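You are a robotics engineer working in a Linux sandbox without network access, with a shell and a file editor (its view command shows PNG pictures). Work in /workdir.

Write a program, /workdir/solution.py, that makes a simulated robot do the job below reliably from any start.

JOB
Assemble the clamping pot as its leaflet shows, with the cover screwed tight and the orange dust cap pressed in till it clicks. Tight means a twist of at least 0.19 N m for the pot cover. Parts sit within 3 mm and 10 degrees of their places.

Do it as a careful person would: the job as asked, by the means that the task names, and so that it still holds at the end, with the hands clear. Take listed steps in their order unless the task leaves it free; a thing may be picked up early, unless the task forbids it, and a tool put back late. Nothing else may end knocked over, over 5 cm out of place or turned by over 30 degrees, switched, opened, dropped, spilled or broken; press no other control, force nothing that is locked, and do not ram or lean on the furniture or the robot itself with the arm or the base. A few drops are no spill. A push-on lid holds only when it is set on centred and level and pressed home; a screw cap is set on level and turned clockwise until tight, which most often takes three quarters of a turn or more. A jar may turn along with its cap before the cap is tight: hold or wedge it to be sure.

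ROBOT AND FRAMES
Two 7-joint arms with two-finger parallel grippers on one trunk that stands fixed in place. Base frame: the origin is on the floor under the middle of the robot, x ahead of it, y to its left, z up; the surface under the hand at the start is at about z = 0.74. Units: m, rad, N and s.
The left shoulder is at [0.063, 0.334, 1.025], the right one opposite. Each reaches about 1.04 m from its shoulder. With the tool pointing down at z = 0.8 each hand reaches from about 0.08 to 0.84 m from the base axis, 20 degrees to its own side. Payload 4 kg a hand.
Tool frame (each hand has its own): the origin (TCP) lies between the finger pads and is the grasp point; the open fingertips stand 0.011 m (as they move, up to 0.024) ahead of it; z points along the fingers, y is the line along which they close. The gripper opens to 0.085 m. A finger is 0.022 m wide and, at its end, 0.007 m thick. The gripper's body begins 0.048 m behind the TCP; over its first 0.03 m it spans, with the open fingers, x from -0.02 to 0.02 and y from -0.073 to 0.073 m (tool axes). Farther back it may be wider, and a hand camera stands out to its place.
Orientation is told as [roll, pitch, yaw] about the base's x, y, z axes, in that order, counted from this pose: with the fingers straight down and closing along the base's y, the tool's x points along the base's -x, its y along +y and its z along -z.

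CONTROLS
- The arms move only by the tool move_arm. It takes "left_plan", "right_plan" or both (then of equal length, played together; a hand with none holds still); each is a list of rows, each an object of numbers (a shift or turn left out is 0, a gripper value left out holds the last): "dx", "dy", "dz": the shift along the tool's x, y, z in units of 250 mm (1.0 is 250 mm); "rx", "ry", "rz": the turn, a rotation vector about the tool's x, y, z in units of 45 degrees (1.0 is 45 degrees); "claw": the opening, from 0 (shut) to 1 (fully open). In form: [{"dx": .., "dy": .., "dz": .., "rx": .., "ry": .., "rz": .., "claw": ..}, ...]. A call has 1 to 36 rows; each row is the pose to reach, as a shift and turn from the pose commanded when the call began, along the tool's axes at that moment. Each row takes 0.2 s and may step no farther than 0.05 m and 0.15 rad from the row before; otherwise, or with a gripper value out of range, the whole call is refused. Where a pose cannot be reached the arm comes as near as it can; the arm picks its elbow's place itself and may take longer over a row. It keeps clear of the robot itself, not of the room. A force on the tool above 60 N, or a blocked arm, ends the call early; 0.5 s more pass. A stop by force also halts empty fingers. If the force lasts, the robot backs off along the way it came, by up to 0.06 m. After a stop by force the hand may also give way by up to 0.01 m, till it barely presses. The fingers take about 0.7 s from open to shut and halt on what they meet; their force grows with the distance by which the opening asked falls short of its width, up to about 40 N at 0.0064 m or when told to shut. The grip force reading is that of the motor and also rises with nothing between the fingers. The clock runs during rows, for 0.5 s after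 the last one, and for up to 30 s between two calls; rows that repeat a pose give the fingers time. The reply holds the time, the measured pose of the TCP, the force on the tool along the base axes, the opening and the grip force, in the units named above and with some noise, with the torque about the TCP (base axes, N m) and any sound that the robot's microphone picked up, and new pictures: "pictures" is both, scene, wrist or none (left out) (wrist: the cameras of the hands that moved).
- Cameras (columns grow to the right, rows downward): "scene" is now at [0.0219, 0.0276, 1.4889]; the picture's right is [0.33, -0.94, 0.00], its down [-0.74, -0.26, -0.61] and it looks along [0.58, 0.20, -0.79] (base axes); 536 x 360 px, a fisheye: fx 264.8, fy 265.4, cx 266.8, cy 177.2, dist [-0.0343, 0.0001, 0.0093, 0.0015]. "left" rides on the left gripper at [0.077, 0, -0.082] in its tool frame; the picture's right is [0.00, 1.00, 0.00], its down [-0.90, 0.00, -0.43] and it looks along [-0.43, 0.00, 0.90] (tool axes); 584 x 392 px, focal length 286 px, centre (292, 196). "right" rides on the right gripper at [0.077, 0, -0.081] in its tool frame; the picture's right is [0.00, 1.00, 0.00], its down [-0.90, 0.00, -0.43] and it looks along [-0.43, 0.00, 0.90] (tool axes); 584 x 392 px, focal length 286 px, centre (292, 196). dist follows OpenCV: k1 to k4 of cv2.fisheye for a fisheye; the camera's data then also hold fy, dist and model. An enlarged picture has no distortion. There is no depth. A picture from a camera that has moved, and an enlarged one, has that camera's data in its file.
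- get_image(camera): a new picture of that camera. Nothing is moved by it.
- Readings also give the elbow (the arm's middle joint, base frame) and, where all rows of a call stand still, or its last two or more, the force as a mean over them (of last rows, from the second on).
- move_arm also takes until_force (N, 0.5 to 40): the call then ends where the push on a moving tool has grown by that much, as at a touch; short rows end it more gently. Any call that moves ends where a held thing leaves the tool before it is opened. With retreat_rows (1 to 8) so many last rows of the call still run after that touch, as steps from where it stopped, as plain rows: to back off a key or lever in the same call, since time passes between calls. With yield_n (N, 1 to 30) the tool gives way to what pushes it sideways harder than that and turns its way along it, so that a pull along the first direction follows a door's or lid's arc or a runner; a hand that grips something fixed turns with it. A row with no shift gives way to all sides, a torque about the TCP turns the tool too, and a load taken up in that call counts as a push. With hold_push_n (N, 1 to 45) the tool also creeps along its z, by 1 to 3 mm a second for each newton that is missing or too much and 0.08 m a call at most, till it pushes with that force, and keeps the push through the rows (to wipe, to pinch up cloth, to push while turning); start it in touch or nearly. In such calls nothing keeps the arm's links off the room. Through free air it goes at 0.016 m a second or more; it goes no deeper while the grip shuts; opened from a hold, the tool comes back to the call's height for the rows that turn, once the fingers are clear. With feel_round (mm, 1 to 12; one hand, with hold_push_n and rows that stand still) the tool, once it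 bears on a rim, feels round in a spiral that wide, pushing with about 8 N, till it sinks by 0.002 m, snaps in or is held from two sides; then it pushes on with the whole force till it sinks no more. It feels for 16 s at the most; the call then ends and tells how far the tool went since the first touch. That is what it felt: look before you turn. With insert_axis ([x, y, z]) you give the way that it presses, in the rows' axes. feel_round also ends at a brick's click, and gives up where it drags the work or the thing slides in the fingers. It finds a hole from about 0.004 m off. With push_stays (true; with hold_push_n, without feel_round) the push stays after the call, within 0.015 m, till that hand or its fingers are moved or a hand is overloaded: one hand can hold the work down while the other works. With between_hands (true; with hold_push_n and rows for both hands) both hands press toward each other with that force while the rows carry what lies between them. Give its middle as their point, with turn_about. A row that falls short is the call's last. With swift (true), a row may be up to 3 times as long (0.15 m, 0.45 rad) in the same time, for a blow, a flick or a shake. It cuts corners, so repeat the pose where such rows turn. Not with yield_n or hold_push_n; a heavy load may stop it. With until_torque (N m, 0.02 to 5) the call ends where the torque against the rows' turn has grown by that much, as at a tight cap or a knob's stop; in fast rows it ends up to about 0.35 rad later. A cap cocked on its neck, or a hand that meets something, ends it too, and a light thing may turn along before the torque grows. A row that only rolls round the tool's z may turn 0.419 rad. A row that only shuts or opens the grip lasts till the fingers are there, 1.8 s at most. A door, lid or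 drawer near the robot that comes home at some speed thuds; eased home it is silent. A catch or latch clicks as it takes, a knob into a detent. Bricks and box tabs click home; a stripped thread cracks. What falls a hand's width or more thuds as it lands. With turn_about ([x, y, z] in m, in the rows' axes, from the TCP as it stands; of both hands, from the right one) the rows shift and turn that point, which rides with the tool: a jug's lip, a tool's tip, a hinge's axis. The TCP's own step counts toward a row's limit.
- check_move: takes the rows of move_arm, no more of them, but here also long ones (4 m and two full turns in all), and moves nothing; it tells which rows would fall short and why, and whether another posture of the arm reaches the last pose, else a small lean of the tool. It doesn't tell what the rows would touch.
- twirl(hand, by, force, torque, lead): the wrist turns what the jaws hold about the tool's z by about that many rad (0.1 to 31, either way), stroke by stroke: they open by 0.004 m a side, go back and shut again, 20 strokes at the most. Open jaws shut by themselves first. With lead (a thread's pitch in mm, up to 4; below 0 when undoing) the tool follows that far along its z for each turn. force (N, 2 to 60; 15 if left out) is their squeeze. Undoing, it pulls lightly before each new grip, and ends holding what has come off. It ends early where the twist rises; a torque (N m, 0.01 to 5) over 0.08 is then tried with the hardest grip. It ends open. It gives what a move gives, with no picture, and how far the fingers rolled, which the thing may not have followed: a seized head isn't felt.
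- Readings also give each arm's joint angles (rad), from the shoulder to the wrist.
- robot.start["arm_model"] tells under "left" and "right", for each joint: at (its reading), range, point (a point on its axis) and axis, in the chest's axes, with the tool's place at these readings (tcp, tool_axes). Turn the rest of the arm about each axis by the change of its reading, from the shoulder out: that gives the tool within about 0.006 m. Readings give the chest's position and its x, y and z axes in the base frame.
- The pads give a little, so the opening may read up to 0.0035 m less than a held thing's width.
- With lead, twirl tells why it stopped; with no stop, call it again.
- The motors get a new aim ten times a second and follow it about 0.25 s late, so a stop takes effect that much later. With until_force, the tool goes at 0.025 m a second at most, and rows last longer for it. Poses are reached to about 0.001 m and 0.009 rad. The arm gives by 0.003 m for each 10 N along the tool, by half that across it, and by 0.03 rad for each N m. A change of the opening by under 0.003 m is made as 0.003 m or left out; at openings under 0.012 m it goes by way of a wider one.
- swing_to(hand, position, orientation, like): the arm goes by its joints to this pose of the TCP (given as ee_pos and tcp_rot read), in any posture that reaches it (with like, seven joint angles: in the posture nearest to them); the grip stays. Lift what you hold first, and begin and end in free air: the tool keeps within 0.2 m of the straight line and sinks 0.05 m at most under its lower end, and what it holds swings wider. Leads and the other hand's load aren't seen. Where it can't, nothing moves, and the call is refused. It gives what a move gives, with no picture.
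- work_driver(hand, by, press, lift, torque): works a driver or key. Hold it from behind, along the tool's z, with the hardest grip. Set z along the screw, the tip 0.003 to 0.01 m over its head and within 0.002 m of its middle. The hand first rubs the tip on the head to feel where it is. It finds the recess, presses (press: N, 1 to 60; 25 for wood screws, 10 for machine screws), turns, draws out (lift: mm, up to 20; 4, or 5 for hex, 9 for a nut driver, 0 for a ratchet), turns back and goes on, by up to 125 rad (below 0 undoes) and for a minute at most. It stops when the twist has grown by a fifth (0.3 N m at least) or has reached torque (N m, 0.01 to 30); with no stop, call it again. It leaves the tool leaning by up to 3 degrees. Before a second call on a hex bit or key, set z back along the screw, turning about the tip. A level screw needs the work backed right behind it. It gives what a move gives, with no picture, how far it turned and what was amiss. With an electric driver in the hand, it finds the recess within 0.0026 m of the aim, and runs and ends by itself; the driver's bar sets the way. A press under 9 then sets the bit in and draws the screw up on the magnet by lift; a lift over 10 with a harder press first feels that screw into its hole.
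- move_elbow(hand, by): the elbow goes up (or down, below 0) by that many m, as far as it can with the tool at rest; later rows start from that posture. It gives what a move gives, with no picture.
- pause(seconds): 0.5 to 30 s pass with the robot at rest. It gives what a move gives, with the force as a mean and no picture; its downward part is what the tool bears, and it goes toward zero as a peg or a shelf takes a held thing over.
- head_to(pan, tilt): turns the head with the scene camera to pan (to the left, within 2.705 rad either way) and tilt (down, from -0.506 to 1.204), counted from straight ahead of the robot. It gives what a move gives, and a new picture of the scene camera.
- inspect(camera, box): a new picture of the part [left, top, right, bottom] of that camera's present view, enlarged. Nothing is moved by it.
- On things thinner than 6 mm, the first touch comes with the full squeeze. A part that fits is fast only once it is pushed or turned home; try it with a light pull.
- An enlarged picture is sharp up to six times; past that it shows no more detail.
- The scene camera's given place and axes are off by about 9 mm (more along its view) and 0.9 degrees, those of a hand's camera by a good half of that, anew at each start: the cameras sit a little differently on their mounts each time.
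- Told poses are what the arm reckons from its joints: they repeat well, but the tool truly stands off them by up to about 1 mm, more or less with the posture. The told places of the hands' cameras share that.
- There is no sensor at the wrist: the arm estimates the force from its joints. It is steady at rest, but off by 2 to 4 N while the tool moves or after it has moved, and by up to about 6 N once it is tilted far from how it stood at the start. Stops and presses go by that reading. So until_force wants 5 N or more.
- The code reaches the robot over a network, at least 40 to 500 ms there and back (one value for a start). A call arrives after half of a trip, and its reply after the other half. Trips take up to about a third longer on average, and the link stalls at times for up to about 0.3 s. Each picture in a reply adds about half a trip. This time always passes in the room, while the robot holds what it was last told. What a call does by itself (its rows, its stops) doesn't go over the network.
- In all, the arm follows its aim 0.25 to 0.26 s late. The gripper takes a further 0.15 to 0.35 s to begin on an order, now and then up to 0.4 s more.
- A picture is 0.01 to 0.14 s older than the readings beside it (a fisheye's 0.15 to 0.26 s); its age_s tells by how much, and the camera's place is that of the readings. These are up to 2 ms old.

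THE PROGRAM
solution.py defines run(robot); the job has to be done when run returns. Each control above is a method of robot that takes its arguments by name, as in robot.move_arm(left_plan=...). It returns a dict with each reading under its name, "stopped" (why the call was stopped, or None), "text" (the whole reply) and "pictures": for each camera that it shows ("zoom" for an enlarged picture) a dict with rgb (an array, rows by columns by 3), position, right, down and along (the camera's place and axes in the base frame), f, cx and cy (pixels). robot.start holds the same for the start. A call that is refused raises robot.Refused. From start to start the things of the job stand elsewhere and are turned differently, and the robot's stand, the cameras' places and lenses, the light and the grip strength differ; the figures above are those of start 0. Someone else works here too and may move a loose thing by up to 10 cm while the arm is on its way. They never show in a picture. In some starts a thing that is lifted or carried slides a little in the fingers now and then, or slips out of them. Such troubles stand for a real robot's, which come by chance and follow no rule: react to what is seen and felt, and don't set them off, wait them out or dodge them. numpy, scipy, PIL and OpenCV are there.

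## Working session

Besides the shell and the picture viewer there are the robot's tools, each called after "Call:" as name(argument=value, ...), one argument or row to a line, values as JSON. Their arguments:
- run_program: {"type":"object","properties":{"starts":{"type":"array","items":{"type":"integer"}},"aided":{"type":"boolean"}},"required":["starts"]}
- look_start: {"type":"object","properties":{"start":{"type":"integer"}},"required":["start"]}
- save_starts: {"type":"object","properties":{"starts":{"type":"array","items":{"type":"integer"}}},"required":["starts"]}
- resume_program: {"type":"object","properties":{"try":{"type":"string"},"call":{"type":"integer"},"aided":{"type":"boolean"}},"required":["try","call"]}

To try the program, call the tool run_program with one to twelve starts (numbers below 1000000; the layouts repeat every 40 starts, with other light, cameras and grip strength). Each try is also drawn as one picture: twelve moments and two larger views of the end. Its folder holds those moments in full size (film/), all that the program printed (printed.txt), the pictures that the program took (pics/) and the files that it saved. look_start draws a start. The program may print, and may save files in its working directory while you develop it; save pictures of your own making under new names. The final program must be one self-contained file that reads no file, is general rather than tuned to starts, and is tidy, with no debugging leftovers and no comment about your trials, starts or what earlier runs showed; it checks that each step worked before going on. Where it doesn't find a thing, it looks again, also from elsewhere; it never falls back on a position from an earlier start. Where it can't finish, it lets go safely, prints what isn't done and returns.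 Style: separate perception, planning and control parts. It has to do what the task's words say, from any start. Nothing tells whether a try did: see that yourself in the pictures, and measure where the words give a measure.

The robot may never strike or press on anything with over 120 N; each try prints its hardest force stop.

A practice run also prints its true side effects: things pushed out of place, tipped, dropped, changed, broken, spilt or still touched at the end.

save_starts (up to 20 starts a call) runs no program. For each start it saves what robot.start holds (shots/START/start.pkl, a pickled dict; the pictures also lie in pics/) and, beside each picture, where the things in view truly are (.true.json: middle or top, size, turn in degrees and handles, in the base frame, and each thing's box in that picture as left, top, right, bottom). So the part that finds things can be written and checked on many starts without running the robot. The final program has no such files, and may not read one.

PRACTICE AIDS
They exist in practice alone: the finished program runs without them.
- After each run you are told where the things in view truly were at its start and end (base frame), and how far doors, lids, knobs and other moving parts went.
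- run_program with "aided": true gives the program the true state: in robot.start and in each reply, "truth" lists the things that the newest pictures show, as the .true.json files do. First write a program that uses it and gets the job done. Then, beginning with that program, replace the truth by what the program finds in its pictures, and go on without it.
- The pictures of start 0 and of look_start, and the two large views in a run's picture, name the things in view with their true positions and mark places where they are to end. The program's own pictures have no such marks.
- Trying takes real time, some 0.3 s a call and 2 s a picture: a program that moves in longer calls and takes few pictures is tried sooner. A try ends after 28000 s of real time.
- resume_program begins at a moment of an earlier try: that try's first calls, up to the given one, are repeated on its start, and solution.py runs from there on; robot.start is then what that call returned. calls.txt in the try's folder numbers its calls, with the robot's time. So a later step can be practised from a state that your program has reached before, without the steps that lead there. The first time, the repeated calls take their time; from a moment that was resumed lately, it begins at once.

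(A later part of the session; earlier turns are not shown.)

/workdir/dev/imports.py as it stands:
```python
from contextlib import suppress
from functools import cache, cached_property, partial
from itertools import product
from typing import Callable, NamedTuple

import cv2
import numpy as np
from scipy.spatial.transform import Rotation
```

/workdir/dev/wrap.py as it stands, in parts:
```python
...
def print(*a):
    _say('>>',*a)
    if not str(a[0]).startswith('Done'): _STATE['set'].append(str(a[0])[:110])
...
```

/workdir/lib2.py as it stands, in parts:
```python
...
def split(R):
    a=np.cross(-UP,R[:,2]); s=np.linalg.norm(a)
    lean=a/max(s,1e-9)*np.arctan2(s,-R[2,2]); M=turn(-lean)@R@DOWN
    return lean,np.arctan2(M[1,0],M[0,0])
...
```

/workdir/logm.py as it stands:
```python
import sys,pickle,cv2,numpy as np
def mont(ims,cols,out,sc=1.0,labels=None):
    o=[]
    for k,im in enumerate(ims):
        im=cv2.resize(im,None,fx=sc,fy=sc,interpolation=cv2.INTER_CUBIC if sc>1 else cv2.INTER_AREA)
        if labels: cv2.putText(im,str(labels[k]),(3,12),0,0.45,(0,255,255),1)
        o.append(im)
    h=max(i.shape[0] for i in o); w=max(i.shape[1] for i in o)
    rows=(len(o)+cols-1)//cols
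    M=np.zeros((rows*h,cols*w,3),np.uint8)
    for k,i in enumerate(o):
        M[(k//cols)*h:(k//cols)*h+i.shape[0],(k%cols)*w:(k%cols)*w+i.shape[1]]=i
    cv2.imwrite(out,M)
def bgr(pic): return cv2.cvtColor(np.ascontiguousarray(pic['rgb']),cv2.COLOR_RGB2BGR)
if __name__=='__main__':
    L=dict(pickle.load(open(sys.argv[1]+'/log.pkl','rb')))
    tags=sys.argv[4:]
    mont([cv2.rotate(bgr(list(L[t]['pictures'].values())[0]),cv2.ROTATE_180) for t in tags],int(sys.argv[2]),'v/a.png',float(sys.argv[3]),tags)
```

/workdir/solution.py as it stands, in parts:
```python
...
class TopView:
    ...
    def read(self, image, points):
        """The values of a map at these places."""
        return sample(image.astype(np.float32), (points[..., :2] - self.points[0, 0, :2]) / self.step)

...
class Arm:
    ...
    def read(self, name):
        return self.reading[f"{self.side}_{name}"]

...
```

```bash
cd /workdir && for f in e6 e10 e11 e12; do echo "=== $f"; cat dev/$f.py; done; for r in 037_start5 038_start5 045_start5 046_start5 047_start5 048_start5 050_start5 051_start5; do echo "--- $r $(wc -l < runs/$r/printed.txt)"; head -c 900 runs/$r/printed.txt; done
```

```text
=== e6

def _run(robot):
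    job=Job(robot); job.prepare()
    B=_STATE['B']; off=np.r_[(B-job.bench.base.p)[:2],0]
    hole=job.bench.base.apply([.045,.145,.012])
    job.use(job.arms[1]); arm=job.arm
    yaw=np.pi/2; u=heading(yaw)
    def tr():
        v=arm.look(hole,0.06); t=min((t for t in v.rec['truth'] if t['name']=='steel ball'),key=lambda t:gap(t['centre'],hole),default=None)
        e=arm.pose.apply(c)-hole; F=np.array(arm.read('ft_force')); s='?'
        if t and gap(t['centre'],hole)<.03:
            b=t['centre']-off-hole; _STATE['out']=b[2]>.004; s='%.0f,%.0f/%s'%(b@u*1000,b[2]*1000,t['tilt'])
        return 'b%s e%.1f,%.1f F%.0f,%.0f|'%(s,e@u*1000,e[2]*1000-dz,F@u,F[2])
    for w,d,beta,roll in [(0,3,30,15),(0,3,22,15),(0,3,15,20),(0,2,27,-25)]:
        R=attitude(yaw,np.radians(beta))@turn([np.radians(roll),0,0]); dz=0
        c=np.array([-.011,w/2+.002*(w>0),tip_ahead(w)])
        if roll: c=min((c+[0,s*.003,0] for s in (-1,1)),key=lambda c:c@R[2])
        T=lambda a,z:Pose(hole+u*a*MM+UP*(z+dz)*MM,R)@Pose(-c)
        try:
            job.travel(T(-11,25),w); arm.go(T(-11,8)); arm.home_in(T(-11,8)); arm.feel_to(T(0,-5).p[2],.7*MM,6); dz=(arm.pose.p[2]-T(0,0).p[2])*1000
            _b.print('\nw',w,'d',d,beta,roll,'touch %.1f'%dz,tr(),end=' ')
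            al=np.radians(max(beta,28)); k=np.array([np.cos(al/2),-np.sin(al/2)])*d
            arm.play([T(-11,0)]*2); arm.play(between(arm.reach,arm.aim,T(-3,-2.2),.7*MM)+[T(-3,-2.2)]*2); _b.print(tr(),end=' ')
            e=arm.pose.apply(c)-hole; e=np.array([e@u*1000,e[2]*1000-dz]); step=np.array([np.sin(al),1+np.cos(al)])
            top=e+2.2*step; piv=top+11.5*k/d
            path=[e+k+h*step for h in (.7,1.4,2.2)]+[piv+(11.5-d)*np.array([-np.cos(a),np.sin(a)]) for a in np.radians([27,40,60,85,110])]
            for a,z in path:
                g=T(a,z); arm.play(between(arm.reach,arm.aim,g,.7*MM)+[g]); _b.print(tr(),end=' ')
        except Setback as e: _b.print('  ',e,tr())
        arm.rise(.02); _b.print(tr())
        if _STATE.get('out'): break
=== e10

def _run(robot):
    job=Job(robot); job.prepare()
    B=_STATE['B']; off=np.r_[(B-job.bench.base.p)[:2],0]
    hole=job.bench.base.apply([.045,.145,.012])
    job.use(job.arms[1]); arm=job.arm
    def tr():
        v=arm.look(hole,0.12); t=min((t for t in v.rec['truth'] if t['name']=='steel ball'),key=lambda t:gap(t['centre'],hole))
        b=t['centre']-off-hole; _STATE['out']=np.linalg.norm(b)>.006
        return 'b%s/%s'%(_r(b,0),t['tilt'])
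    for yaw,d,beta,roll,st,down,lat in TRIALS:
        u=heading(yaw); R=attitude(yaw,np.radians(beta))@turn([np.radians(roll),0,0]); dz=0
        c=min((np.array([-.011,s*lat*MM,tip_ahead(0)]) for s in (-1,1)),key=lambda c:c@R[2])
        T=lambda a,z:Pose(hole+u*a*MM+UP*(z+dz)*MM,R)@Pose(-c)
        def E():
            e=arm.pose.apply(c)-hole; return np.array([e@u*1000,e[2]*1000-dz])
        try:
            job.travel(T(-11,15),0.); arm.go(T(-11,5)); arm.home_in(T(-11,5)); arm.feel_to(T(0,-5).p[2],.7*MM,6); dz=(arm.pose.p[2]-T(0,0).p[2])*1000
            al=np.radians(max(beta,28)); k=np.array([np.cos(al/2),-np.sin(al/2)])*d
            arm.play([T(-11,0)]*2); arm.play(between(arm.reach,arm.aim,T(-6+d,-2.5),1*MM)); arm.play(between(arm.reach,arm.aim,T(-6+d,-down),1.5*MM)+[T(-6+d,-down)]*2,swift=False); F=np.round(arm.read('ft_force')[2])
            e=E(); step=np.array([np.sin(al),1+np.cos(al)]); top=e+2.0*step; piv=top+11.5*k/d
            path=[e+k+h*step for h in np.arange(0,2.01,.1)]+[piv+(11.5-d)*np.array([-np.cos(a),np.sin(a)]) for a in np.arange(al/2,2.0,.2/(11.5-d))]
            path=path[::int(st/.2)]+path[-1:]
            arm.play([T(*p) for p in path[:1]*2]); _b.print(tr(),np.round(E(),1),end=' | ')
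            for p in path[4:19]:
                arm.play([T(*p)]); t=tr(); F_=np.array(arm.read('ft_force')); L=(arm.pose.apply(c)-hole)@cross(UP,u)*1000
                _b.print(t[1:].replace('.0','').replace(' ',''),'%.1f,%.1f,%.1f'%(*E(),L),'F%.0f,%.0f'%(F_@u,F_[2]),end=' | ')
                if F_@u>-1.5: break
            arm.rise(.02); _b.print(round(yaw,1),d,beta,roll,st,down,lat,np.round(e,1),F,tr())
        except Setback as e: _b.print('  ',e,tr())
        if _STATE.get('out'): break
y=np.pi/2
TRIALS=[(y,4,26,20,.4,10,3.9),(y,4,26,20,.4,10,4.6),(y,4,26,10,.4,10,3.2)]
=== e11

def _run(robot):
    job=Job(robot); job.prepare()
    B=_STATE['B']; off=np.r_[(B-job.bench.base.p)[:2],0]
    hole=job.bench.base.apply([.045,.145,.012])
    job.use(job.arms[1]); arm=job.arm
    def tr():
        v=arm.look(hole,0.12); t=min((t for t in v.rec['truth'] if t['name']=='steel ball'),key=lambda t:gap(t['centre'],hole))
        b=t['centre']-off-hole; _STATE['out']=np.linalg.norm(b)>.006
        return 'b%s/%s'%(_r(b,0),t['tilt'])
    for yaw,d,beta,roll,st,down,lat in TRIALS:
        u=heading(yaw); R=attitude(yaw,np.radians(beta))@turn([np.radians(roll),0,0]); dz=0
        c=min((np.array([-.011,s*lat*MM,tip_ahead(0)]) for s in (-1,1)),key=lambda c:c@R[2])
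        T=lambda a,z:Pose(hole+u*a*MM+UP*(z+dz)*MM,R)@Pose(-c)
        def E():
            e=arm.pose.apply(c)-hole; return np.array([e@u*1000,e[2]*1000-dz])
        try:
            job.travel(T(-11,15),0.); arm.go(T(-11,5)); arm.home_in(T(-11,5)); arm.feel_to(T(0,-5).p[2],.7*MM,6); dz=(arm.pose.p[2]-T(0,0).p[2])*1000
            al=np.radians(max(beta,28)); k=np.array([np.cos(al/2),-np.sin(al/2)])*d
            arm.play([T(-11,0)]*2); arm.play(between(arm.reach,arm.aim,T(-6+d,-2.5),1*MM)); arm.play(between(arm.reach,arm.aim,T(-6+d,-down),1.5*MM)+[T(-6+d,-down)]*2,swift=False); F=np.round(arm.read('ft_force')[2])
            e=E(); step=np.array([np.sin(al),1+np.cos(al)]); top=e+2.0*step; piv=top+11.5*k/d
            path=[e+k+h*step for h in np.arange(0,2.01,.1)]+[piv+(11.5-d)*np.array([-np.cos(a),np.sin(a)]) for a in np.arange(al/2,2.0,.2/(11.5-d))]
            arm.play([T(*(e+k))]*2); g=e+k+st[0]*np.array([np.cos(np.radians(st[1])),np.sin(np.radians(st[1]))])
            arm.play([T(*g)]*3,swift=True)
            arm.rise(.02); t=tr(); _b.print((yaw,d,st,t) if _STATE['out'] else t.split('/')[1],end=' ')
        except Setback as e: _b.print('  ',e,tr())
        if _STATE.get('out'): break
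y=np.pi/2
TRIALS=[(w,d,27,20,(L,el),10,4.9) for w in (y,np.pi+.4) for d,L,el in [(3,40,70),(3,40,55),(1.5,40,60),(3,100,75),(3,100,60),(1.5,100,50),(6,100,80),(6,100,65),(2,100,40)]]
=== e12

def _run(robot):
    job=Job(robot); job.prepare(); job.fit_springs(); job.fit_piston(); job.fit_cage()
    B=_STATE['B']; off=np.r_[(B-job.bench.base.p)[:2],0]
    seen=min((s for s in job.bench.loose if s.part is BALL),key=lambda s:gap(s.pose.p,[.592,.096]))
    holes=[job.bench.base.apply([.045,.145+.045*k,.012]) for k in range(4)]; hole=min(holes,key=lambda h:gap(h,seen.pose.p))
    solids=job.bench.solids(without=seen)
    def ball(arm):
        v=arm.look(hole,0.08); c=[t for t in v.rec['truth'] if t['name']=='steel ball']
        if not c: return None
        return np.round((min(c,key=lambda t:gap(t['centre'],hole))['centre']-off-hole)*1000,0).tolist()
    HP=hand_points(.02,.011); HP=HP[HP[:,2]<-.005]
    for pitch in PITCH:
        def T(yaw,s,z): # lowest corner z mm over the rack top, s mm beyond the ball
            return Pose(hole-heading(yaw)*s*MM+UP*z*MM,attitude(yaw,np.radians(pitch)))@Pose([11*MM,0,-tip_ahead(.011)])
        opts=[(a.reach.strain(T(y,4,0)),float(clearance(solids,[T(y,4,0)],HP,.012)[0]),a.side,y) for a in job.arms for y in YAWS]
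        opts=sorted((o for o in opts if np.isfinite(o[0]) and o[1]>.001),key=lambda o:o[0]-o[1]*1000)
        if not opts: _b.print('p',pitch,'none'); continue
        _,_,side,yaw=opts[0]; arm=[a for a in job.arms if a.side==side][0]; job.use(arm)
        _b.print('\np',pitch,side,round(np.degrees(yaw)),np.round(opts[0][:2],3))
        try:
          for s,w,press in TRIALS:
            job.travel(T(yaw,s,30),.02); arm.go(T(yaw,s,8)); arm.home_in(T(yaw,s,8)); arm.feel_to(T(yaw,s,-5).p[2],.7*MM,6)
            z=lambda:(arm.pose.p[2]-T(yaw,s,0).p[2])*1000
            z0=z(); arm.play([arm.aim.at_height(arm.pose.p[2]-press*MM)]*3); z1=z(); f1=arm.read('ft_force')[2]
            try:
                arm.play([arm.aim]*2,w*MM); w1=arm.width; z2=z(); g=arm.read('grip_force')
                arm.play([arm.aim.raised(k*.002) for k in (1,2,3,4,4,4)])
            except Setback as e: _b.print(str(e)[:20],end=' ')
            b=ball(arm)
            _b.print('s%.0f w%.1f pr%.1f: touch %.1f %.1f F%.0f shut w%.1f z%.1f g%.0f -> w%.1f z%.1f'%(s,w,press,z0,z1,f1,w1*1000,z2,g,arm.width*1000,z()),b)
            if b and b[2]>1: arm.go(T(yaw,s,z1+.5),.002)
            arm.set_fingers(.02); arm.rise(.015)
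        except Setback as e: _b.print('SET',e); arm.rise(.04)
PITCH=(75,78,80)
TRIALS=[(4,9.3,0),(4,8.3,0),(3,8.8,0),(5,8.8,0.5),(4,7,1.5)]
--- 037_start5 2
0 0 0 touch -0.74 1.0 | 0 15 0 touch -0.72 -0.0 | 0 35 0 touch -0.71 0.0 | 0 -35 0 touch 1.15 3.0 | 0 0 15 touch -1.54 0.0 | 0 0 35 touch -2.40 -0.0 | 0 0 -35 touch -2.02 -0.0 | 0 25 25 touch -2.04 0.0 | 0 0 0 touch -0.70 -0.0 | 0.012 0 0 touch -0.47 -0.0 | 0.04 0 0 touch -0.63 -1.0 | 
over -1.5 -> -1.0 z -5.0 | over -0.5 -> -0.7 z -4.4 | over 0.5 -> -0.4 z -4.7 | over 1.5 -> 0.1 z -2.1 | over 2.5 -> 2.1 z -0.8 | over 3.5 -> 2.3 z -1.3 | over 5.0 -> 4.0 z -1.1 | clean
--- 038_start5 9

w 0 d 3 40 0 touch -0.6 b1,-2/31 e-10.7,0.0 F-1,1| b1,-2/30 e-6.3,-0.0 F-6,5| b1,-2/30 e-6.3,-0.0 F-7,3| b1,-2/30 e-6.2,0.1 F-7,2| b1,-2/37 e-4.7,1.9 F-6,2| b1,-2/41 e-1.6,3.6 F-3,4| b1,-2/42 e0.7,4.7 F0,0| b1,-2/42 e1.7,6.2 F0,0| b1,-2/42 e4.1,7.1 F-1,-1| b1,-2/42 e7.4,8.1 F-2,-1| b1,-2/42 e9.5,7.0 F-1,1| b1,-2/42 e9.8,27.4 F-0,0|

w 0 d 3 40 12 touch -0.2 b1,-2/42 e-10.7,0.0 F-1,1| b1,-2/43 e-6.8,-0.9 F-7,2| b1,-2/44 e-6.7,-0.9 F-8,1| b1,-2/52 e-6.0,0.3 F-7,0| b1,-2/64 e-4.8,1.4 F-5,0| b1,-2/77 e-3.3,2.7 F-4,0| b1,-2/85 e0.4,3.9 F0,-2| b1,-2/85 e2.5,5.3 F-2,-2| b1,-2/85 e4.7,6.7 F-0,-2| b1,-2/85 e6.8,7.4 F-2,-2| b1,-2/85 e9.3,7.4 F-1,-2| b1,-2/85 e9.8,27.2 F0,-1|

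w 0.03 d 3 40 0 touch -0.2 b1,-2/85 e-10.7,-0.1 F-0,0| b1,-2/87 e-6.2,-0.4 F-6,4| b1,-2/87 e-6.2,-0.4 F-6,4| b1,-2/95 e-5.6,0.3 F-7,1| b1,-2/105 e-4.1,1.4 F-6,2| b1,-2/105 e-0.5,3.1 F-2,2| b1,-2/104 e0.6,4.0 F0,-1| b1,-2/104--- 045_start5 4
b[-0.0, 1.0, -2.0]/32 [-6.3 -0.8] | [-0,1,-2]/31 -6.0,-0.1,0.5 F-7,-0 | [-0,1,-2]/31 -6.0,-0.2,0.4 F-7,-0 | [-0,1,-1]/32 -5.7,0.7,0.9 F-7,1 | [-0,1,-1]/32 -5.7,0.9,0.9 F-6,1 | [-0,1,-1]/32 -5.5,1.1,0.9 F-6,1 | [-0,1,-1]/33 -5.2,2.0,0.9 F-7,1 | [-0,1,-2]/41 -4.9,2.4,1.1 F-5,2 | [-0,1,-2]/42 -3.5,2.3,1.4 F-4,2 | [-0,1,-2]/48 -2.9,2.7,1.7 F-3,1 | [-0,1,-2]/49 -2.7,2.8,1.7 F-3,1 | [-0,1,-2]/54 -1.7,3.1,1.3 F-3,1 | [-0,0,-2]/46 -1.6,3.3,1.3 F-1,-1 | 1.6 4 26 20 0.4 10 3.9 [-6.3 -1. ] 14.0 b[-0.0, 0.0, -2.0]/46
b[-0.0, 1.0, -2.0]/53 [-6.  -0.9] | [-0,1,-2]/58 -5.7,-0.2,0.7 F-8,0 | [-0,1,-2]/58 -5.6,-0.1,0.7 F-8,0 | [-0,1,-1]/62 -5.3,0.6,0.9 F-7,0 | [-0,1,-1]/63 -5.2,0.7,0.9 F-7,0 | [-0,1,-1]/67 -5.2,1.7,1.1 F-6,0 | [-0,1,-1]/67 -5.2,1.7,1.1 F-7,0 | [-0,1,-1]/71 -5.1,2.7,0.6 F-7,0 | [-0,1,-1]/71 -5.1,2.7,0.5 F-7,1 | [-0,1,-2]/92 -0.1,3.9,0.1 F-3,0 | [-0,1,-2]/92 -0.2,3.8,0.1 F-3,0 | [-0,1,-2]/9--- 046_start5 5
41 64 103 153 149 119 75 39 68 109 143 141 87 44 10 39    the left arm fell short b[-1.0, 1.0, -2.0]/39
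   the left arm fell short b[-1.0, 1.0, -2.0]/39
   the left arm fell short b[-1.0, 1.0, -2.0]/39
   the left arm fell short b[-1.0, 1.0, -2.0]/39
clean
--- 047_start5 9
CRASH eback (most recent call last):
  File "solution.py", line 2039, in run
    try: _run(_Robot(robot))
         ~~~~^^^^^^^^^^^^^^^
  File "solution.py", line 2065, in _run
    path=path[::int(st/.2)]+path[-1:]
                    ~~^~~
TypeError: unsupported operand type(s) for /: 'tuple' and 'float'

--- 048_start5 1
49 101 153 170 176 116 55 46 59 81 91 102 143 166 145 116 84 57 clean
--- 050_start5 22

p 76 right 160 [1.347 0.003]
s4 w9.5 pr0.0: touch 1.2 1.7 F4 shut w9.9 z2.1 g0 -> w9.9 z9.8 [-1.0, 1.0, -2.0]
s4 w8.5 pr0.0: touch 1.7 2.1 F7 shut w8.3 z2.1 g0 -> w8.3 z9.8 [-1.0, 1.0, -2.0]
the part slipped out s4 w0.0 pr0.0: touch 1.7 2.1 F4 shut w0.0 z2.9 g14 -> w0.0 z8.5 [-1.0, -0.0, -2.0]
s3 w9.0 pr1.0: touch 1.1 1.3 F5 shut w9.9 z1.8 g0 -> w9.9 z7.7 [-1.0, -0.0, -2.0]
s6 w9.0 pr1.0: touch 1.7 1.7 F6 shut w9.9 z1.6 g0 -> w9.9 z8.4 [-1.0, -0.0, -2.0]

p 68 right 150 [1.1   0.003]
s4 w9.5 pr0.0: touch -0.4 -0.3 F3 shut w9.9 z-0.2 g1 -> w9.6 z8.3 [0.0, 1.0, -2.0]
s4 w8.5 pr0.0: touch -0.5 -0.1 F2 shut w9.6 z-0.2 g0 -> w8.0 z7.1 [1.0, -0.0, -2.0]
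the part slipped out s4 w0.0 pr0.0: touch -0.5 -0.3 F4 shut w0.0 z1.8 g14 -> w0.0 z7.2 [-1.0, -0.0, -2.0]
s3 w9.0 pr1.0: touch -0.2 -0.2 F4 shut w0.0 z1.9 g1 -> w8.0 z6.5 [-1.0, -0.0, -2.0]
s6 w9.0 pr1.0: touch -0.5 -0.4 F5 shut w9.1 z-0.4 g3 --- 051_start5 22

p 75 right 160 [1.332 0.008]
s4 w9.3 pr0.0: touch -0.2 0.4 F4 shut w9.6 z0.7 g1 -> w9.6 z8.0 [0.0, 1.0, -2.0]
s4 w8.3 pr0.0: touch -0.2 -0.1 F4 shut w9.6 z0.3 g1 -> w8.0 z7.7 [0.0, 1.0, -2.0]
s3 w8.8 pr0.0: touch -0.1 0.3 F2 shut w9.6 z0.5 g0 -> w9.1 z7.6 [-1.0, -0.0, -2.0]
s5 w8.8 pr0.5: touch 0.0 0.1 F5 shut w9.1 z0.3 g0 -> w8.8 z7.5 [0.0, 1.0, -2.0]
the part slipped out s4 w7.0 pr1.5: touch -0.1 0.0 F5 shut w0.0 z2.1 g1 -> w6.7 z6.1 [-1.0, -0.0, -2.0]

p 78 right 160 [1.389 0.007]
s4 w9.3 pr0.0: touch 6.3 6.4 F5 shut w8.8 z6.6 g0 -> w8.8 z13.8 [-1.0, -0.0, -2.0]
s4 w8.3 pr0.0: touch 5.5 5.6 F5 shut w7.7 z5.9 g0 -> w7.7 z13.5 [-1.0, -0.0, -2.0]
s3 w8.8 pr0.0: touch 5.7 6.2 F4 shut w9.6 z5.9 g0 -> w9.6 z14.2 [-1.0, -0.0, -2.0]
s5 w8.8 pr0.5: touch 5.6 5.6 F3 shut w9.1 z5.6 g0 -> w9.1 z12.4 [-1.0, -0.0, -2.0]
s4 w7.0 pr1.5: touch 5.5 5.5 F7 shut w6.4 z5.4 g0 -> w6.4 z11.9 [-1.0, -0.0, -
```

Call:
run_program(
  starts=[441,442,443,444,445,446,447,448,450,451,453,454],
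)

```text
start 441: the program ran to its end; ended at 714 s after 322 calls; force stops 0; side effects: none; picture: runs/094_start441/film.png
truly, at the start (base frame, m): die spring middle [0.722, 0.129, 0.759], turned 50.0 degrees; die spring middle [0.639, 0.112, 0.759], turned 59.0 degrees; die spring middle [0.725, 0.076, 0.759], turned -101.0 degrees; die spring middle [0.642, 0.166, 0.751], turned 20.0 degrees; pot piston middle [0.742, 0.007, 0.756], turned 71.0 degrees; ball cage middle [0.597, -0.07, 0.753], turned 96.0 degrees; steel ball middle [0.654, -0.054, 0.754], turned 168.0 degrees; steel ball middle [0.521, -0.031, 0.754], turned -51.0 degrees; steel ball middle [0.73, -0.094, 0.754], turned 103.0 degrees; pot cover middle [0.481, -0.351, 0.783], turned 53.0 degrees; dust cap middle [0.597, -0.308, 0.761], turned 47.0 degrees; clamping pot base middle [0.65, -0.18, 0.772], turned -90.0 degrees; pot kit board middle [0.62, -0.18, 0.75], turned -90.0 degrees
truly, at the end (base frame, m): die spring middle [0.635, -0.194, 0.772], turned 51.0 degrees; die spring middle [0.635, -0.165, 0.772], turned 60.0 degrees; die spring middle [0.666, -0.165, 0.772], turned -62.0 degrees; die spring middle [0.666, -0.195, 0.772], turned -60.0 degrees; pot piston middle [0.65, -0.18, 0.791], turned 71.0 degrees; ball cage middle [0.651, -0.18, 0.799], turned 30.0 degrees; steel ball middle [0.64, -0.162, 0.804], turned 158.0 degrees; steel ball middle [0.64, -0.197, 0.804], turned -51.0 degrees; pot cover middle [0.65, -0.18, 0.795], turned 54.0 degrees; dust cap middle [0.65, -0.18, 0.834], turned 56.0 degrees
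Done: find the base on its board.
Done: put the four springs into the base.
Done: put the piston on the post.
Done: put the cage on the piston.
Done: put the three balls into the cage.
Done: screw the cover tight.
Done: press the dust cap in.

start 442: the program ran to its end; ended at 747 s after 355 calls; force stops 0; side effects: none; picture: runs/094_start442/film.png
truly, at the start (base frame, m): die spring middle [0.554, 0.154, 0.759], turned -91.0 degrees; die spring middle [0.727, 0.029, 0.759], turned 148.0 degrees; die spring middle [0.618, 0.047, 0.759], turned 123.0 degrees; die spring middle [0.614, 0.169, 0.751], turned -81.0 degrees; pot piston middle [0.501, -0.047, 0.756], turned 159.0 degrees; ball cage middle [0.701, 0.177, 0.75], turned -90.0 degrees; steel ball middle [0.697, -0.082, 0.754], turned -31.0 degrees; steel ball middle [0.763, 0.063, 0.754], turned -84.0 degrees; steel ball middle [0.721, 0.102, 0.754], turned -31.0 degrees; pot cover middle [0.726, -0.438, 0.783], turned 161.0 degrees; dust cap middle [0.554, -0.282, 0.759], turned -17.0 degrees; pot kit board middle [0.62, -0.18, 0.75], turned -90.0 degrees; clamping pot base middle [0.65, -0.18, 0.772], turned -90.0 degrees
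truly, at the end (base frame, m): die spring middle [0.635, -0.194, 0.772], turned -81.0 degrees; die spring middle [0.666, -0.165, 0.772], turned 176.0 degrees; die spring middle [0.635, -0.165, 0.772], turned 83.0 degrees; die spring middle [0.665, -0.195, 0.772], turned 160.0 degrees; pot piston middle [0.65, -0.18, 0.791], turned 158.0 degrees; ball cage middle [0.65, -0.18, 0.799], turned -90.0 degrees; steel ball middle [0.64, -0.163, 0.804], turned -117.0 degrees; steel ball middle [0.64, -0.198, 0.804], turned -72.0 degrees; pot cover middle [0.65, -0.18, 0.795], turned 162.0 degrees; dust cap middle [0.65, -0.18, 0.835], turned -16.0 degrees
Done: find the base on its board.
Setback: the part slipped out of the fingers
Done: put the four springs into the base.
Done: put the piston on the post.
Done: put the cage on the piston.
Done: put the three balls into the cage.
Done: screw the cover tight.
Done: press the dust cap in.

start 443: the program ran to its end; ended at 209 s after 77 calls; force stops 0; side effects: none; picture: runs/094_start443/film.png
truly, at the start (base frame, m): die spring middle [0.615, 0.218, 0.751], turned -34.0 degrees; die spring middle [0.695, 0.074, 0.759], turned -116.0 degrees; die spring middle [0.558, -0.045, 0.759], turned 50.0 degrees; die spring middle [0.681, -0.052, 0.759], turned 170.0 degrees; pot piston middle [0.528, 0.145, 0.756], turned 103.0 degrees; ball cage middle [0.711, 0.208, 0.752], turned 109.0 degrees; steel ball middle [0.582, 0.181, 0.754], turned -174.0 degrees; steel ball middle [0.477, -0.024, 0.754], turned 120.0 degrees; steel ball middle [0.683, -0.018, 0.754], turned -61.0 degrees; pot cover middle [0.644, -0.407, 0.783], turned -11.0 degrees; dust cap middle [0.562, -0.381, 0.759],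 turned 123.0 degrees; clamping pot base middle [0.6, -0.13, 0.772], turned -90.0 degrees; pot kit board middle [0.57, -0.13, 0.75], turned -90.0 degrees; leaflet middle [0.874, -0.295, 0.873], turned -93.0 degrees; sliding jaw middle [0.66, 0.378, 0.751], turned 92.0 degrees
truly, at the end (base frame, m): die spring middle [0.615, 0.218, 0.751], turned -34.0 degrees; die spring middle [0.695, 0.074, 0.759], turned -116.0 degrees; die spring middle [0.558, -0.045, 0.759], turned 50.0 degrees; pot piston middle [0.528, 0.145, 0.756], turned 103.0 degrees; ball cage middle [0.711, 0.208, 0.752], turned 109.0 degrees; steel ball middle [0.582, 0.181, 0.754], turned -174.0 degrees; steel ball middle [0.477, -0.024, 0.754], turned 120.0 degrees; pot cover middle [0.644, -0.407, 0.783], turned -11.0 degrees; dust cap middle [0.562, -0.381, 0.759], turned 123.0 degrees; fixed jaw middle [0.66, 0.442, 0.751], turned 92.0 degrees
Setback: the base is not seen clearly
Setback: the base is not seen clearly
Setback: the base is not seen clearly
Setback: the base is not seen clearly
Not done: find the base on its board; put the four springs into the base; put the piston on the post; put the cage on the piston; put the three balls into the cage; screw the cover tight; press the dust cap in (the base is not seen clearly).

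start 444: the program ran to its end; ended at 754 s after 341 calls; force stops 0; side effects: none; picture: runs/094_start444/film.png
truly, at the start (base frame, m): die spring middle [0.401, 0.256, 0.759], turned 64.0 degrees; die spring middle [0.539, 0.332, 0.751], turned 67.0 degrees; die spring middle [0.654, 0.058, 0.759], turned -125.0 degrees; die spring middle [0.481, 0.162, 0.759], turned 93.0 degrees; pot piston middle [0.458, 0.27, 0.756], turned 16.0 degrees; ball cage middle [0.607, 0.323, 0.751], turned 149.0 degrees; steel ball middle [0.49, 0.118, 0.754], turned -174.0 degrees; steel ball middle [0.484, 0.134, 0.754], turned -83.0 degrees; steel ball middle [0.587, 0.214, 0.766], turned -3.0 degrees; pot cover middle [0.392, -0.202, 0.783], turned 80.0 degrees; dust cap middle [0.602, -0.284, 0.759], turned 15.0 degrees; clamping pot base middle [0.55, -0.03, 0.772], turned -90.0 degrees; pot kit board middle [0.52, -0.03, 0.75], turned -90.0 degrees; sliding jaw middle [0.61, 0.478, 0.751], turned 92.0 degrees; clamping knob middle [0.697, 0.458, 0.758], turned -90.0 degrees; fixed jaw middle [0.61, 0.542, 0.751], turned 92.0 degrees
truly, at the end (base frame, m): die spring middle [0.536, -0.045, 0.772], turned 114.0 degrees; die spring middle [0.566, -0.046, 0.772], turned 28.0 degrees; die spring middle [0.566, -0.015, 0.772], turned -100.0 degrees; die spring middle [0.535, -0.015, 0.772], turned 54.0 degrees; pot piston middle [0.55, -0.03, 0.791], turned 18.0 degrees; ball cage middle [0.551, -0.03, 0.799], turned 150.0 degrees; steel ball middle [0.571, -0.03, 0.804], turned 178.0 degrees; steel ball middle [0.54, -0.012, 0.804], turned -164.0 degrees; steel ball middle [0.54, -0.047, 0.804], turned -5.0 degrees; pot cover middle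 [0.55, -0.03, 0.795], turned 80.0 degrees; dust cap middle [0.55, -0.03, 0.834], turned 15.0 degrees; fixed jaw middle [0.61, 0.542, 0.751], turned 92.0 degrees; sliding jaw middle [0.61, 0.478, 0.751], turned 92.0 degrees
Done: find the base on its board.
Setback: the fingers closed to 0 mm on the spring
Setback: the spring is no longer where it was
Done: put the four springs into the base.
Done: put the piston on the post.
Done: put the cage on the piston.
Done: put the three balls into the cage.
Done: screw the cover tight.
Done: press the dust cap in.

start 445: the program ran to its end; ended at 587 s after 243 calls; force stops 0; side effects: none; picture: runs/094_start445/film.png
truly, at the start (base frame, m): die spring middle [0.71, 0.141, 0.759], turned -52.0 degrees; die spring middle [0.605, 0.046, 0.759], turned -162.0 degrees; die spring middle [0.453, 0.234, 0.759], turned -136.0 degrees; die spring middle [0.681, 0.228, 0.759], turned -12.0 degrees; pot piston middle [0.518, 0.242, 0.756], turned 111.0 degrees; ball cage middle [0.492, 0.093, 0.753], turned 120.0 degrees; steel ball middle [0.666, 0.284, 0.754], turned -82.0 degrees; steel ball middle [0.644, 0.116, 0.758], turned -12.0 degrees; steel ball middle [0.592, 0.096, 0.754], turned -111.0 degrees; pot cover middle [0.619, -0.309, 0.783], turned 115.0 degrees; dust cap middle [0.548, -0.189, 0.761], turned -108.0 degrees; sliding jaw middle [0.66, 0.478, 0.751], turned 92.0 degrees; pot kit board middle [0.57, -0.03, 0.75], turned -90.0 degrees; fixed jaw middle [0.66, 0.542, 0.751], turned 92.0 degrees; clamping pot base middle [0.6, -0.03, 0.772], turned -90.0 degrees; clamping knob middle [0.747, 0.458, 0.758], turned -90.0 degrees
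truly, at the end (base frame, m): die spring middle [0.585, -0.015, 0.772], turned -72.0 degrees; die spring middle [0.614, -0.015, 0.772], turned -124.0 degrees; die spring middle [0.615, -0.045, 0.772], turned -168.0 degrees; die spring middle [0.585, -0.045, 0.772], turned 38.0 degrees; pot piston middle [0.6, -0.03, 0.791], turned 110.0 degrees; ball cage middle [0.6, -0.03, 0.799], turned 150.0 degrees; steel ball middle [0.59, -0.013, 0.804], turned -146.0 degrees; steel ball middle [0.644, 0.116, 0.758], turned -12.0 degrees; steel ball middle [0.621, -0.03, 0.804], turned -104.0 degrees; pot cover middle [0.619, -0.309, 0.783], turned 115.0 degrees; fixed jaw middle [0.66, 0.542, 0.751], turned 92.0 degrees; sliding jaw middle [0.66, 0.478, 0.751], turned 92.0 degrees
Done: find the base on its board.
Done: put the four springs into the base.
Done: put the piston on the post.
Done: put the cage on the piston.
Setback: there is no way to take the ball
Setback: there is no way to take the ball
Setback: there is no way to take the ball
Setback: there is no way to take the ball
Setback: there is no way to take the ball
Setback: there is no way to take the ball
Setback: there is no way to take the ball
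Setback: there is no way to take the ball
Not done: put the three balls into the cage; screw the cover tight; press the dust cap in (there is no way to take the ball).

start 446: the program ran to its end; ended at 805 s after 327 calls; force stops 0; side effects: none; picture: runs/094_start446/film.png
truly, at the start (base frame, m): die spring middle [0.62, 0.104, 0.759], turned 151.0 degrees; die spring middle [0.669, 0.298, 0.759], turned -115.0 degrees; die spring middle [0.68, 0.117, 0.759], turned 126.0 degrees; die spring middle [0.611, 0.235, 0.759], turned -104.0 degrees; pot piston middle [0.513, 0.18, 0.756], turned -32.0 degrees; ball cage middle [0.659, 0.374, 0.751], turned 75.0 degrees; steel ball middle [0.782, 0.319, 0.746], turned 87.0 degrees; steel ball middle [0.564, 0.106, 0.754], turned -145.0 degrees; steel ball middle [0.503, 0.252, 0.754], turned -54.0 degrees; pot cover middle [0.455, -0.107, 0.781], turned 59.0 degrees; dust cap middle [0.613, -0.255, 0.759], turned 18.0 degrees; sliding jaw middle [0.71, 0.528, 0.751], turned 92.0 degrees; fixed jaw middle [0.71, 0.592, 0.751], turned 92.0 degrees; clamping knob middle [0.797, 0.508, 0.758], turned -90.0 degrees; pot kit board middle [0.62, 0.02, 0.75], turned -90.0 degrees; clamping pot base middle [0.65, 0.02, 0.772], turned -90.0 degrees
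truly, at the end (base frame, m): die spring middle [0.665, 0.034, 0.772], turned -153.0 degrees; die spring middle [0.665, 0.005, 0.772], turned -167.0 degrees; die spring middle [0.635, 0.035, 0.772], turned 106.0 degrees; die spring middle [0.635, 0.005, 0.772], turned -54.0 degrees; pot piston middle [0.65, 0.02, 0.791], turned -32.0 degrees; ball cage middle [0.65, 0.019, 0.799], turned 27.0 degrees; steel ball middle [0.669, 0.018, 0.804], turned 78.0 degrees; steel ball middle [0.64, 0.038, 0.804], turned -151.0 degrees; steel ball middle [0.638, 0.003, 0.804], turned -30.0 degrees; pot cover middle [0.65, 0.02, 0.795], turned 69.0 degrees; dust cap middle [0.65, 0.02, 0.835], turned 18.0 degrees
Done: find the base on its board.
Done: put the four springs into the base.
Done: put the piston on the post.
Done: put the cage on the piston.
Done: put the three balls into the cage.
Done: screw the cover tight.
Done: press the dust cap in.

start 447: the program ran to its end; ended at 872 s after 368 calls; force stops 0; side effects: none; picture: runs/094_start447/film.png
truly, at the start (base frame, m): die spring middle [0.736, 0.136, 0.759], turned 29.0 degrees; die spring middle [0.828, 0.118, 0.751], turned -136.0 degrees; die spring middle [0.65, 0.119, 0.759], turned 170.0 degrees; die spring middle [0.553, -0.057, 0.759], turned 27.0 degrees; pot piston middle [0.559, 0.083, 0.756], turned 47.0 degrees; ball cage middle [0.61, -0.035, 0.753], turned -70.0 degrees; steel ball middle [0.606, -0.055, 0.758], turned 112.0 degrees; steel ball middle [0.707, -0.086, 0.754], turned -23.0 degrees; steel ball middle [0.826, 0.052, 0.746], turned -102.0 degrees; pot cover middle [0.785, -0.415, 0.783], turned 33.0 degrees; sliding jaw middle [0.76, 0.328, 0.751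], turned 92.0 degrees; pot kit board middle [0.67, -0.18, 0.75], turned -90.0 degrees; clamping pot base middle [0.7, -0.18, 0.772], turned -90.0 degrees; fixed jaw middle [0.76, 0.392, 0.751], turned 92.0 degrees; clamping knob middle [0.847, 0.308, 0.758], turned -90.0 degrees
truly, at the end (base frame, m): die spring middle [0.685, -0.195, 0.772], turned 59.0 degrees; die spring middle [0.715, -0.196, 0.772], turned -179.0 degrees; die spring middle [0.685, -0.165, 0.772], turned 90.0 degrees; die spring middle [0.716, -0.165, 0.772], turned 36.0 degrees; pot piston middle [0.7, -0.18, 0.791], turned 47.0 degrees; ball cage middle [0.7, -0.18, 0.799], turned -90.0 degrees; steel ball middle [0.69, -0.197, 0.804], turned 96.0 degrees; steel ball middle [0.691, -0.162, 0.804], turned -21.0 degrees; steel ball middle [0.721, -0.18, 0.804], turned 148.0 degrees; pot cover middle [0.7, -0.18, 0.795], turned 43.0 degrees; dust cap middle [0.7, -0.18, 0.835], turned 133.0 degrees
Done: find the base on its board.
Setback: the fingers closed to 0 mm on the spring
Done: put the four springs into the base.
Done: put the piston on the post.
Done: put the cage on the piston.
Setback: the fingers closed to 0 mm on the ball
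Setback: the fingers closed to 0 mm on the ball
Done: put the three balls into the cage.
Done: screw the cover tight.
Done: press the dust cap in.

start 448: the program ran to its end; ended at 650 s after 324 calls; force stops 0; side effects: none; picture: runs/094_start448/film.png
truly, at the start (base frame, m): die spring middle [0.492, 0.249, 0.759], turned -71.0 degrees; die spring middle [0.479, 0.21, 0.759], turned -180.0 degrees; die spring middle [0.687, 0.224, 0.759], turned -37.0 degrees; die spring middle [0.611, 0.036, 0.759], turned 9.0 degrees; pot piston middle [0.588, 0.255, 0.756], turned -19.0 degrees; ball cage middle [0.723, 0.086, 0.752], turned 91.0 degrees; steel ball middle [0.707, 0.144, 0.754], turned 133.0 degrees; steel ball middle [0.461, 0.158, 0.754], turned 122.0 degrees; steel ball middle [0.475, 0.119, 0.754], turned 31.0 degrees; pot cover middle [0.461, -0.308, 0.783], turned -109.0 degrees; dust cap middle [0.682, -0.275, 0.759], turned 60.0 degrees; clamping pot base middle [0.6, -0.08, 0.772], turned -90.0 degrees; sliding jaw middle [0.66, 0.428, 0.751], turned 92.0 degrees; pot kit board middle [0.57, -0.08, 0.75], turned -90.0 degrees; clamping knob middle [0.747, 0.408, 0.758], turned -90.0 degrees; fixed jaw middle [0.66, 0.492, 0.751], turned 92.0 degrees
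truly, at the end (base frame, m): die spring middle [0.615, -0.096, 0.772], turned -102.0 degrees; die spring middle [0.585, -0.065, 0.772], turned 158.0 degrees; die spring middle [0.586, -0.095, 0.772], turned 25.0 degrees; die spring middle [0.615, -0.065, 0.772], turned 58.0 degrees; pot piston middle [0.6, -0.08, 0.791], turned -19.0 degrees; ball cage middle [0.6, -0.081, 0.799], turned 29.0 degrees; steel ball middle [0.62, -0.081, 0.804], turned 123.0 degrees; steel ball middle [0.59, -0.097, 0.804], turned 122.0 degrees; steel ball middle [0.591, -0.063, 0.804], turned 30.0 degrees; pot cover middle [0.6, -0.08, 0.795], turned -108.0 degrees; dust cap middle [0.6, -0.08, 0.835], turned 60.0 degrees; fixed jaw middle [0.66, 0.492, 0.751], turned 92.0 degrees; sliding jaw middle [0.66, 0.428, 0.751], turned 92.0 degrees
Done: find the base on its board.
Done: put the four springs into the base.
Done: put the piston on the post.
Done: put the cage on the piston.
Done: put the three balls into the cage.
Done: screw the cover tight.
Done: press the dust cap in.

start 450: the program ran to its end; ended at 746 s after 358 calls; force stops 0; side effects: none; picture: runs/094_start450/film.png
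truly, at the start (base frame, m): die spring middle [0.552, 0.094, 0.759], turned 92.0 degrees; die spring middle [0.649, 0.007, 0.759], turned 92.0 degrees; die spring middle [0.554, -0.003, 0.759], turned 28.0 degrees; die spring middle [0.551, 0.236, 0.759], turned 102.0 degrees; pot piston middle [0.759, 0.131, 0.756], turned 45.0 degrees; ball cage middle [0.552, 0.168, 0.753], turned -32.0 degrees; steel ball middle [0.707, 0.034, 0.754], turned 166.0 degrees; steel ball middle [0.615, 0.021, 0.754], turned -155.0 degrees; steel ball middle [0.617, 0.146, 0.754], turned -174.0 degrees; pot cover middle [0.565, -0.343, 0.783], turned -114.0 degrees; dust cap middle [0.653, -0.358, 0.759], turned -12.0 degrees; pot kit board middle [0.62, -0.08, 0.75], turned -90.0 degrees; clamping pot base middle [0.65, -0.08, 0.772], turned -90.0 degrees; sliding jaw middle [0.71, 0.428, 0.751], turned 92.0 degrees; clamping knob middle [0.797, 0.408, 0.758], turned -90.0 degrees
truly, at the end (base frame, m): die spring middle [0.635, -0.095, 0.772], turned 91.0 degrees; die spring middle [0.666, -0.065, 0.772], turned 102.0 degrees; die spring middle [0.635, -0.065, 0.772], turned -42.0 degrees; die spring middle [0.665, -0.095, 0.772], turned -178.0 degrees; pot piston middle [0.65, -0.08, 0.791], turned 35.0 degrees; ball cage middle [0.651, -0.08, 0.799], turned 30.0 degrees; steel ball middle [0.64, -0.062, 0.804], turned -175.0 degrees; steel ball middle [0.671, -0.08, 0.804], turned -157.0 degrees; steel ball middle [0.641, -0.097, 0.804], turned -174.0 degrees; pot cover middle [0.65, -0.08, 0.795], turned -112.0 degrees; dust cap middle [0.65, -0.08, 0.835], turned -13.0 degrees
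Done: find the base on its board.
Done: put the four springs into the base.
Done: put the piston on the post.
Done: put the cage on the piston.
Done: put the three balls into the cage.
Done: screw the cover tight.
Done: press the dust cap in.

start 451: the program ran to its end; ended at 742 s after 357 calls; force stops 0; side effects: none; picture: runs/094_start451/film.png
truly, at the start (base frame, m): die spring middle [0.458, 0.099, 0.759], turned 14.0 degrees; die spring middle [0.523, 0.286, 0.759], turned 102.0 degrees; die spring middle [0.474, 0.246, 0.759], turned 55.0 degrees; die spring middle [0.523, 0.26, 0.759], turned -164.0 degrees; pot piston middle [0.496, 0.183, 0.756], turned 107.0 degrees; ball cage middle [0.664, 0.137, 0.753], turned -20.0 degrees; steel ball middle [0.593, 0.328, 0.754], turned 48.0 degrees; steel ball middle [0.541, 0.339, 0.754], turned -117.0 degrees; steel ball middle [0.69, 0.212, 0.746], turned 132.0 degrees; pot cover middle [0.558, -0.106, 0.783], turned -141.0 degrees; dust cap middle [0.452, -0.21, 0.759], turned 56.0 degrees; pot kit board middle [0.52, 0.02, 0.75], turned -90.0 degrees; clamping pot base middle [0.55, 0.02, 0.772], turned -90.0 degrees; sliding jaw middle [0.61, 0.528, 0.751], turned 92.0 degrees; clamping knob middle [0.697, 0.508, 0.758], turned -90.0 degrees; fixed jaw middle [0.61, 0.592, 0.751], turned 92.0 degrees
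truly, at the end (base frame, m): die spring middle [0.565, 0.035, 0.772], turned 83.0 degrees; die spring middle [0.535, 0.005, 0.772], turned 152.0 degrees; die spring middle [0.565, 0.004, 0.772], turned 83.0 degrees; die spring middle [0.536, 0.035, 0.772], turned -145.0 degrees; pot piston middle [0.55, 0.02, 0.791], turned 107.0 degrees; ball cage middle [0.55, 0.02, 0.799], turned 28.0 degrees; steel ball middle [0.54, 0.004, 0.804], turned 79.0 degrees; steel ball middle [0.57, 0.02, 0.804], turned -128.0 degrees; steel ball middle [0.54, 0.039, 0.804], turned 131.0 degrees; pot cover middle [0.55, 0.02, 0.795], turned -139.0 degrees; dust cap middle [0.55, 0.02, 0.834], turned 57.0 degrees; fixed jaw middle [0.61, 0.592, 0.751], turned 92.0 degrees; sliding jaw middle [0.61, 0.528, 0.751], turned 92.0 degrees
Done: find the base on its board.
Setback: the spring doesn't look as it did from above
Done: put the four springs into the base.
Done: put the piston on the post.
Done: put the cage on the piston.
Done: put the three balls into the cage.
Done: screw the cover tight.
Done: press the dust cap in.

start 453: the program ran to its end; ended at 770 s after 365 calls; force stops 0; side effects: none; picture: runs/094_start453/film.png
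truly, at the start (base frame, m): die spring middle [0.731, 0.298, 0.751], turned 127.0 degrees; die spring middle [0.515, 0.282, 0.759], turned 170.0 degrees; die spring middle [0.738, 0.053, 0.746], turned -90.0 degrees; pot piston middle [0.65, 0.336, 0.752], turned -41.0 degrees; ball cage middle [0.474, 0.056, 0.753], turned 126.0 degrees; steel ball middle [0.461, 0.213, 0.754], turned 76.0 degrees; steel ball middle [0.534, 0.178, 0.754], turned -164.0 degrees; pot cover middle [0.59, -0.297, 0.783], turned -104.0 degrees; dust cap middle [0.57, -0.183, 0.759], turned 113.0 degrees; sliding jaw middle [0.66, 0.478, 0.751], turned 92.0 degrees; pot kit board middle [0.57, -0.03, 0.75], turned -90.0 degrees; clamping pot base middle [0.6, -0.03, 0.772], turned -90.0 degrees; fixed jaw middle [0.66, 0.542, 0.751], turned 92.0 degrees; clamping knob middle [0.747, 0.458, 0.758], turned -90.0 degrees; aluminium billet middle [0.751, 0.54, 0.757], turned 2.0 degrees
truly, at the end (base frame, m): die spring middle [0.586, -0.045, 0.772], turned 176.0 degrees; die spring middle [0.585, -0.015, 0.772], turned 145.0 degrees; die spring middle [0.615, -0.045, 0.772], turned -96.0 degrees; pot piston middle [0.6, -0.031, 0.791], turned -111.0 degrees; ball cage middle [0.601, -0.031, 0.799], turned 150.0 degrees; steel ball middle [0.59, -0.048, 0.804], turned 76.0 degrees; steel ball middle [0.621, -0.031, 0.804], turned -160.0 degrees; pot cover middle [0.6, -0.03, 0.795], turned -95.0 degrees; dust cap middle [0.6, -0.03, 0.834], turned 113.0 degrees; fixed jaw middle [0.66, 0.542, 0.751], turned 92.0 degrees; sliding jaw middle [0.66, 0.478, 0.751], turned 92.0 degrees
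Done: find the base on its board.
Done: put the four springs into the base.
Done: put the piston on the post.
Done: put the cage on the piston.
Done: put the three balls into the cage.
Done: screw the cover tight.
Done: press the dust cap in.

start 454: the program ran to its end; ended at 664 s after 332 calls; force stops 0; side effects: none; picture: runs/094_start454/film.png
truly, at the start (base frame, m): die spring middle [0.636, 0.065, 0.759], turned 8.0 degrees; die spring middle [0.606, 0.093, 0.759], turned 27.0 degrees; die spring middle [0.69, 0.287, 0.759], turned 73.0 degrees; pot piston middle [0.49, 0.173, 0.756], turned 72.0 degrees; ball cage middle [0.52, 0.082, 0.753], turned -116.0 degrees; steel ball middle [0.736, 0.19, 0.746], turned -175.0 degrees; steel ball middle [0.654, 0.232, 0.766], turned 64.0 degrees; steel ball middle [0.576, 0.336, 0.746], turned 125.0 degrees; pot cover middle [0.425, -0.187, 0.783], turned -158.0 degrees; dust cap middle [0.542, -0.151, 0.761], turned 62.0 degrees; clamping pot base middle [0.6, -0.03, 0.772], turned -90.0 degrees; pot kit board middle [0.57, -0.03, 0.75], turned -90.0 degrees; sliding jaw middle [0.66, 0.478, 0.751], turned 92.0 degrees; fixed jaw middle [0.66, 0.542, 0.751], turned 92.0 degrees; clamping knob middle [0.747, 0.458, 0.758], turned -90.0 degrees
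truly, at the end (base frame, m): die spring middle [0.616, -0.015, 0.772], turned 68.0 degrees; die spring middle [0.586, -0.015, 0.772], turned 6.0 degrees; die spring middle [0.616, -0.046, 0.772], turned 23.0 degrees; pot piston middle [0.6, -0.03, 0.791], turned 70.0 degrees; ball cage middle [0.599, -0.03, 0.799], turned -91.0 degrees; steel ball middle [0.59, -0.013, 0.804], turned 174.0 degrees; steel ball middle [0.589, -0.047, 0.804], turned 62.0 degrees; steel ball middle [0.62, -0.031, 0.804], turned 115.0 degrees; pot cover middle [0.6, -0.03, 0.795], turned -158.0 degrees; dust cap middle [0.6, -0.03, 0.834], turned 61.0 degrees; fixed jaw middle [0.66, 0.542, 0.751], turned 92.0 degrees; sliding jaw middle [0.66, 0.478, 0.751], turned 92.0 degrees
Done: find the base on its board.
Done: put the four springs into the base.
Done: put the piston on the post.
Done: put the cage on the piston.
Done: put the three balls into the cage.
Done: screw the cover tight.
Done: press the dust cap in.
```

```bash
cd /workdir && cp solution.py /tmp/final_v7.py && rm -rf /tmp/src_v7 && cp -r src /tmp/src_v7 && cat > dev/t_443.py <<'E'
exec(open('/workdir/dev/rv.py').read().split("if __name__")[0])
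import json
D='runs/094_start443/pics/'
F=sorted(glob.glob(D+'*_zoom.png')); print(len(F),[f[-12:-9] for f in F])
ims=[cv2.imread(f) for f in F[:15]]
mont(ims,5,'/workdir/v/a.png',.55,[f[-12:-9] for f in F[:15]])
E
python dev/t_443.py; cat runs/094_start443/calls.txt | awk '{printf "%s:%s ",$1,$4}'
```

```text
33 ['007', '010', '013', '016', '019', '022', '025', '027', '030', '036', '038', '041', '044', '047', '050', '054', '056', '059', '061', '064', '067', '071', '073', '075', '078', '080', '083', '086', '089', '091', '094', '096', '099']
1:swing_to 2:swing_to 3:head_to 4:move_arm 5:inspect 6:move_arm 7:inspect 8:move_arm 9:inspect 10:move_arm 11:inspect 12:move_arm 13:inspect 14:move_arm 15:inspect 16:move_arm 17:inspect 18:move_arm 19:inspect 20:move_arm 21:inspect 22:move_arm 23:swing_to 24:move_arm 25:inspect 26:move_arm 27:inspect 28:move_arm 29:inspect 30:move_arm 31:inspect 32:move_arm 33:inspect 34:move_arm 35:inspect 36:move_arm 37:move_arm 38:inspect 39:move_arm 40:inspect 41:move_arm 42:inspect 43:move_arm 44:inspect 45:move_arm 46:inspect 47:move_arm 48:inspect 49:move_arm 50:move_arm 51:inspect 52:move_arm 53:inspect 54:move_arm 55:inspect 56:move_arm 57:inspect 58:move_arm 59:inspect 60:move_arm 61:inspect 62:move_arm 63:move_arm 64:inspect 65:move_arm 66:inspect 67:move_arm 68:inspect 69:move_arm 70:inspect 71:move_arm 72:inspect 73:move_arm 74:inspect 75:move_arm 76:move_arm 77:swing_to 
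```

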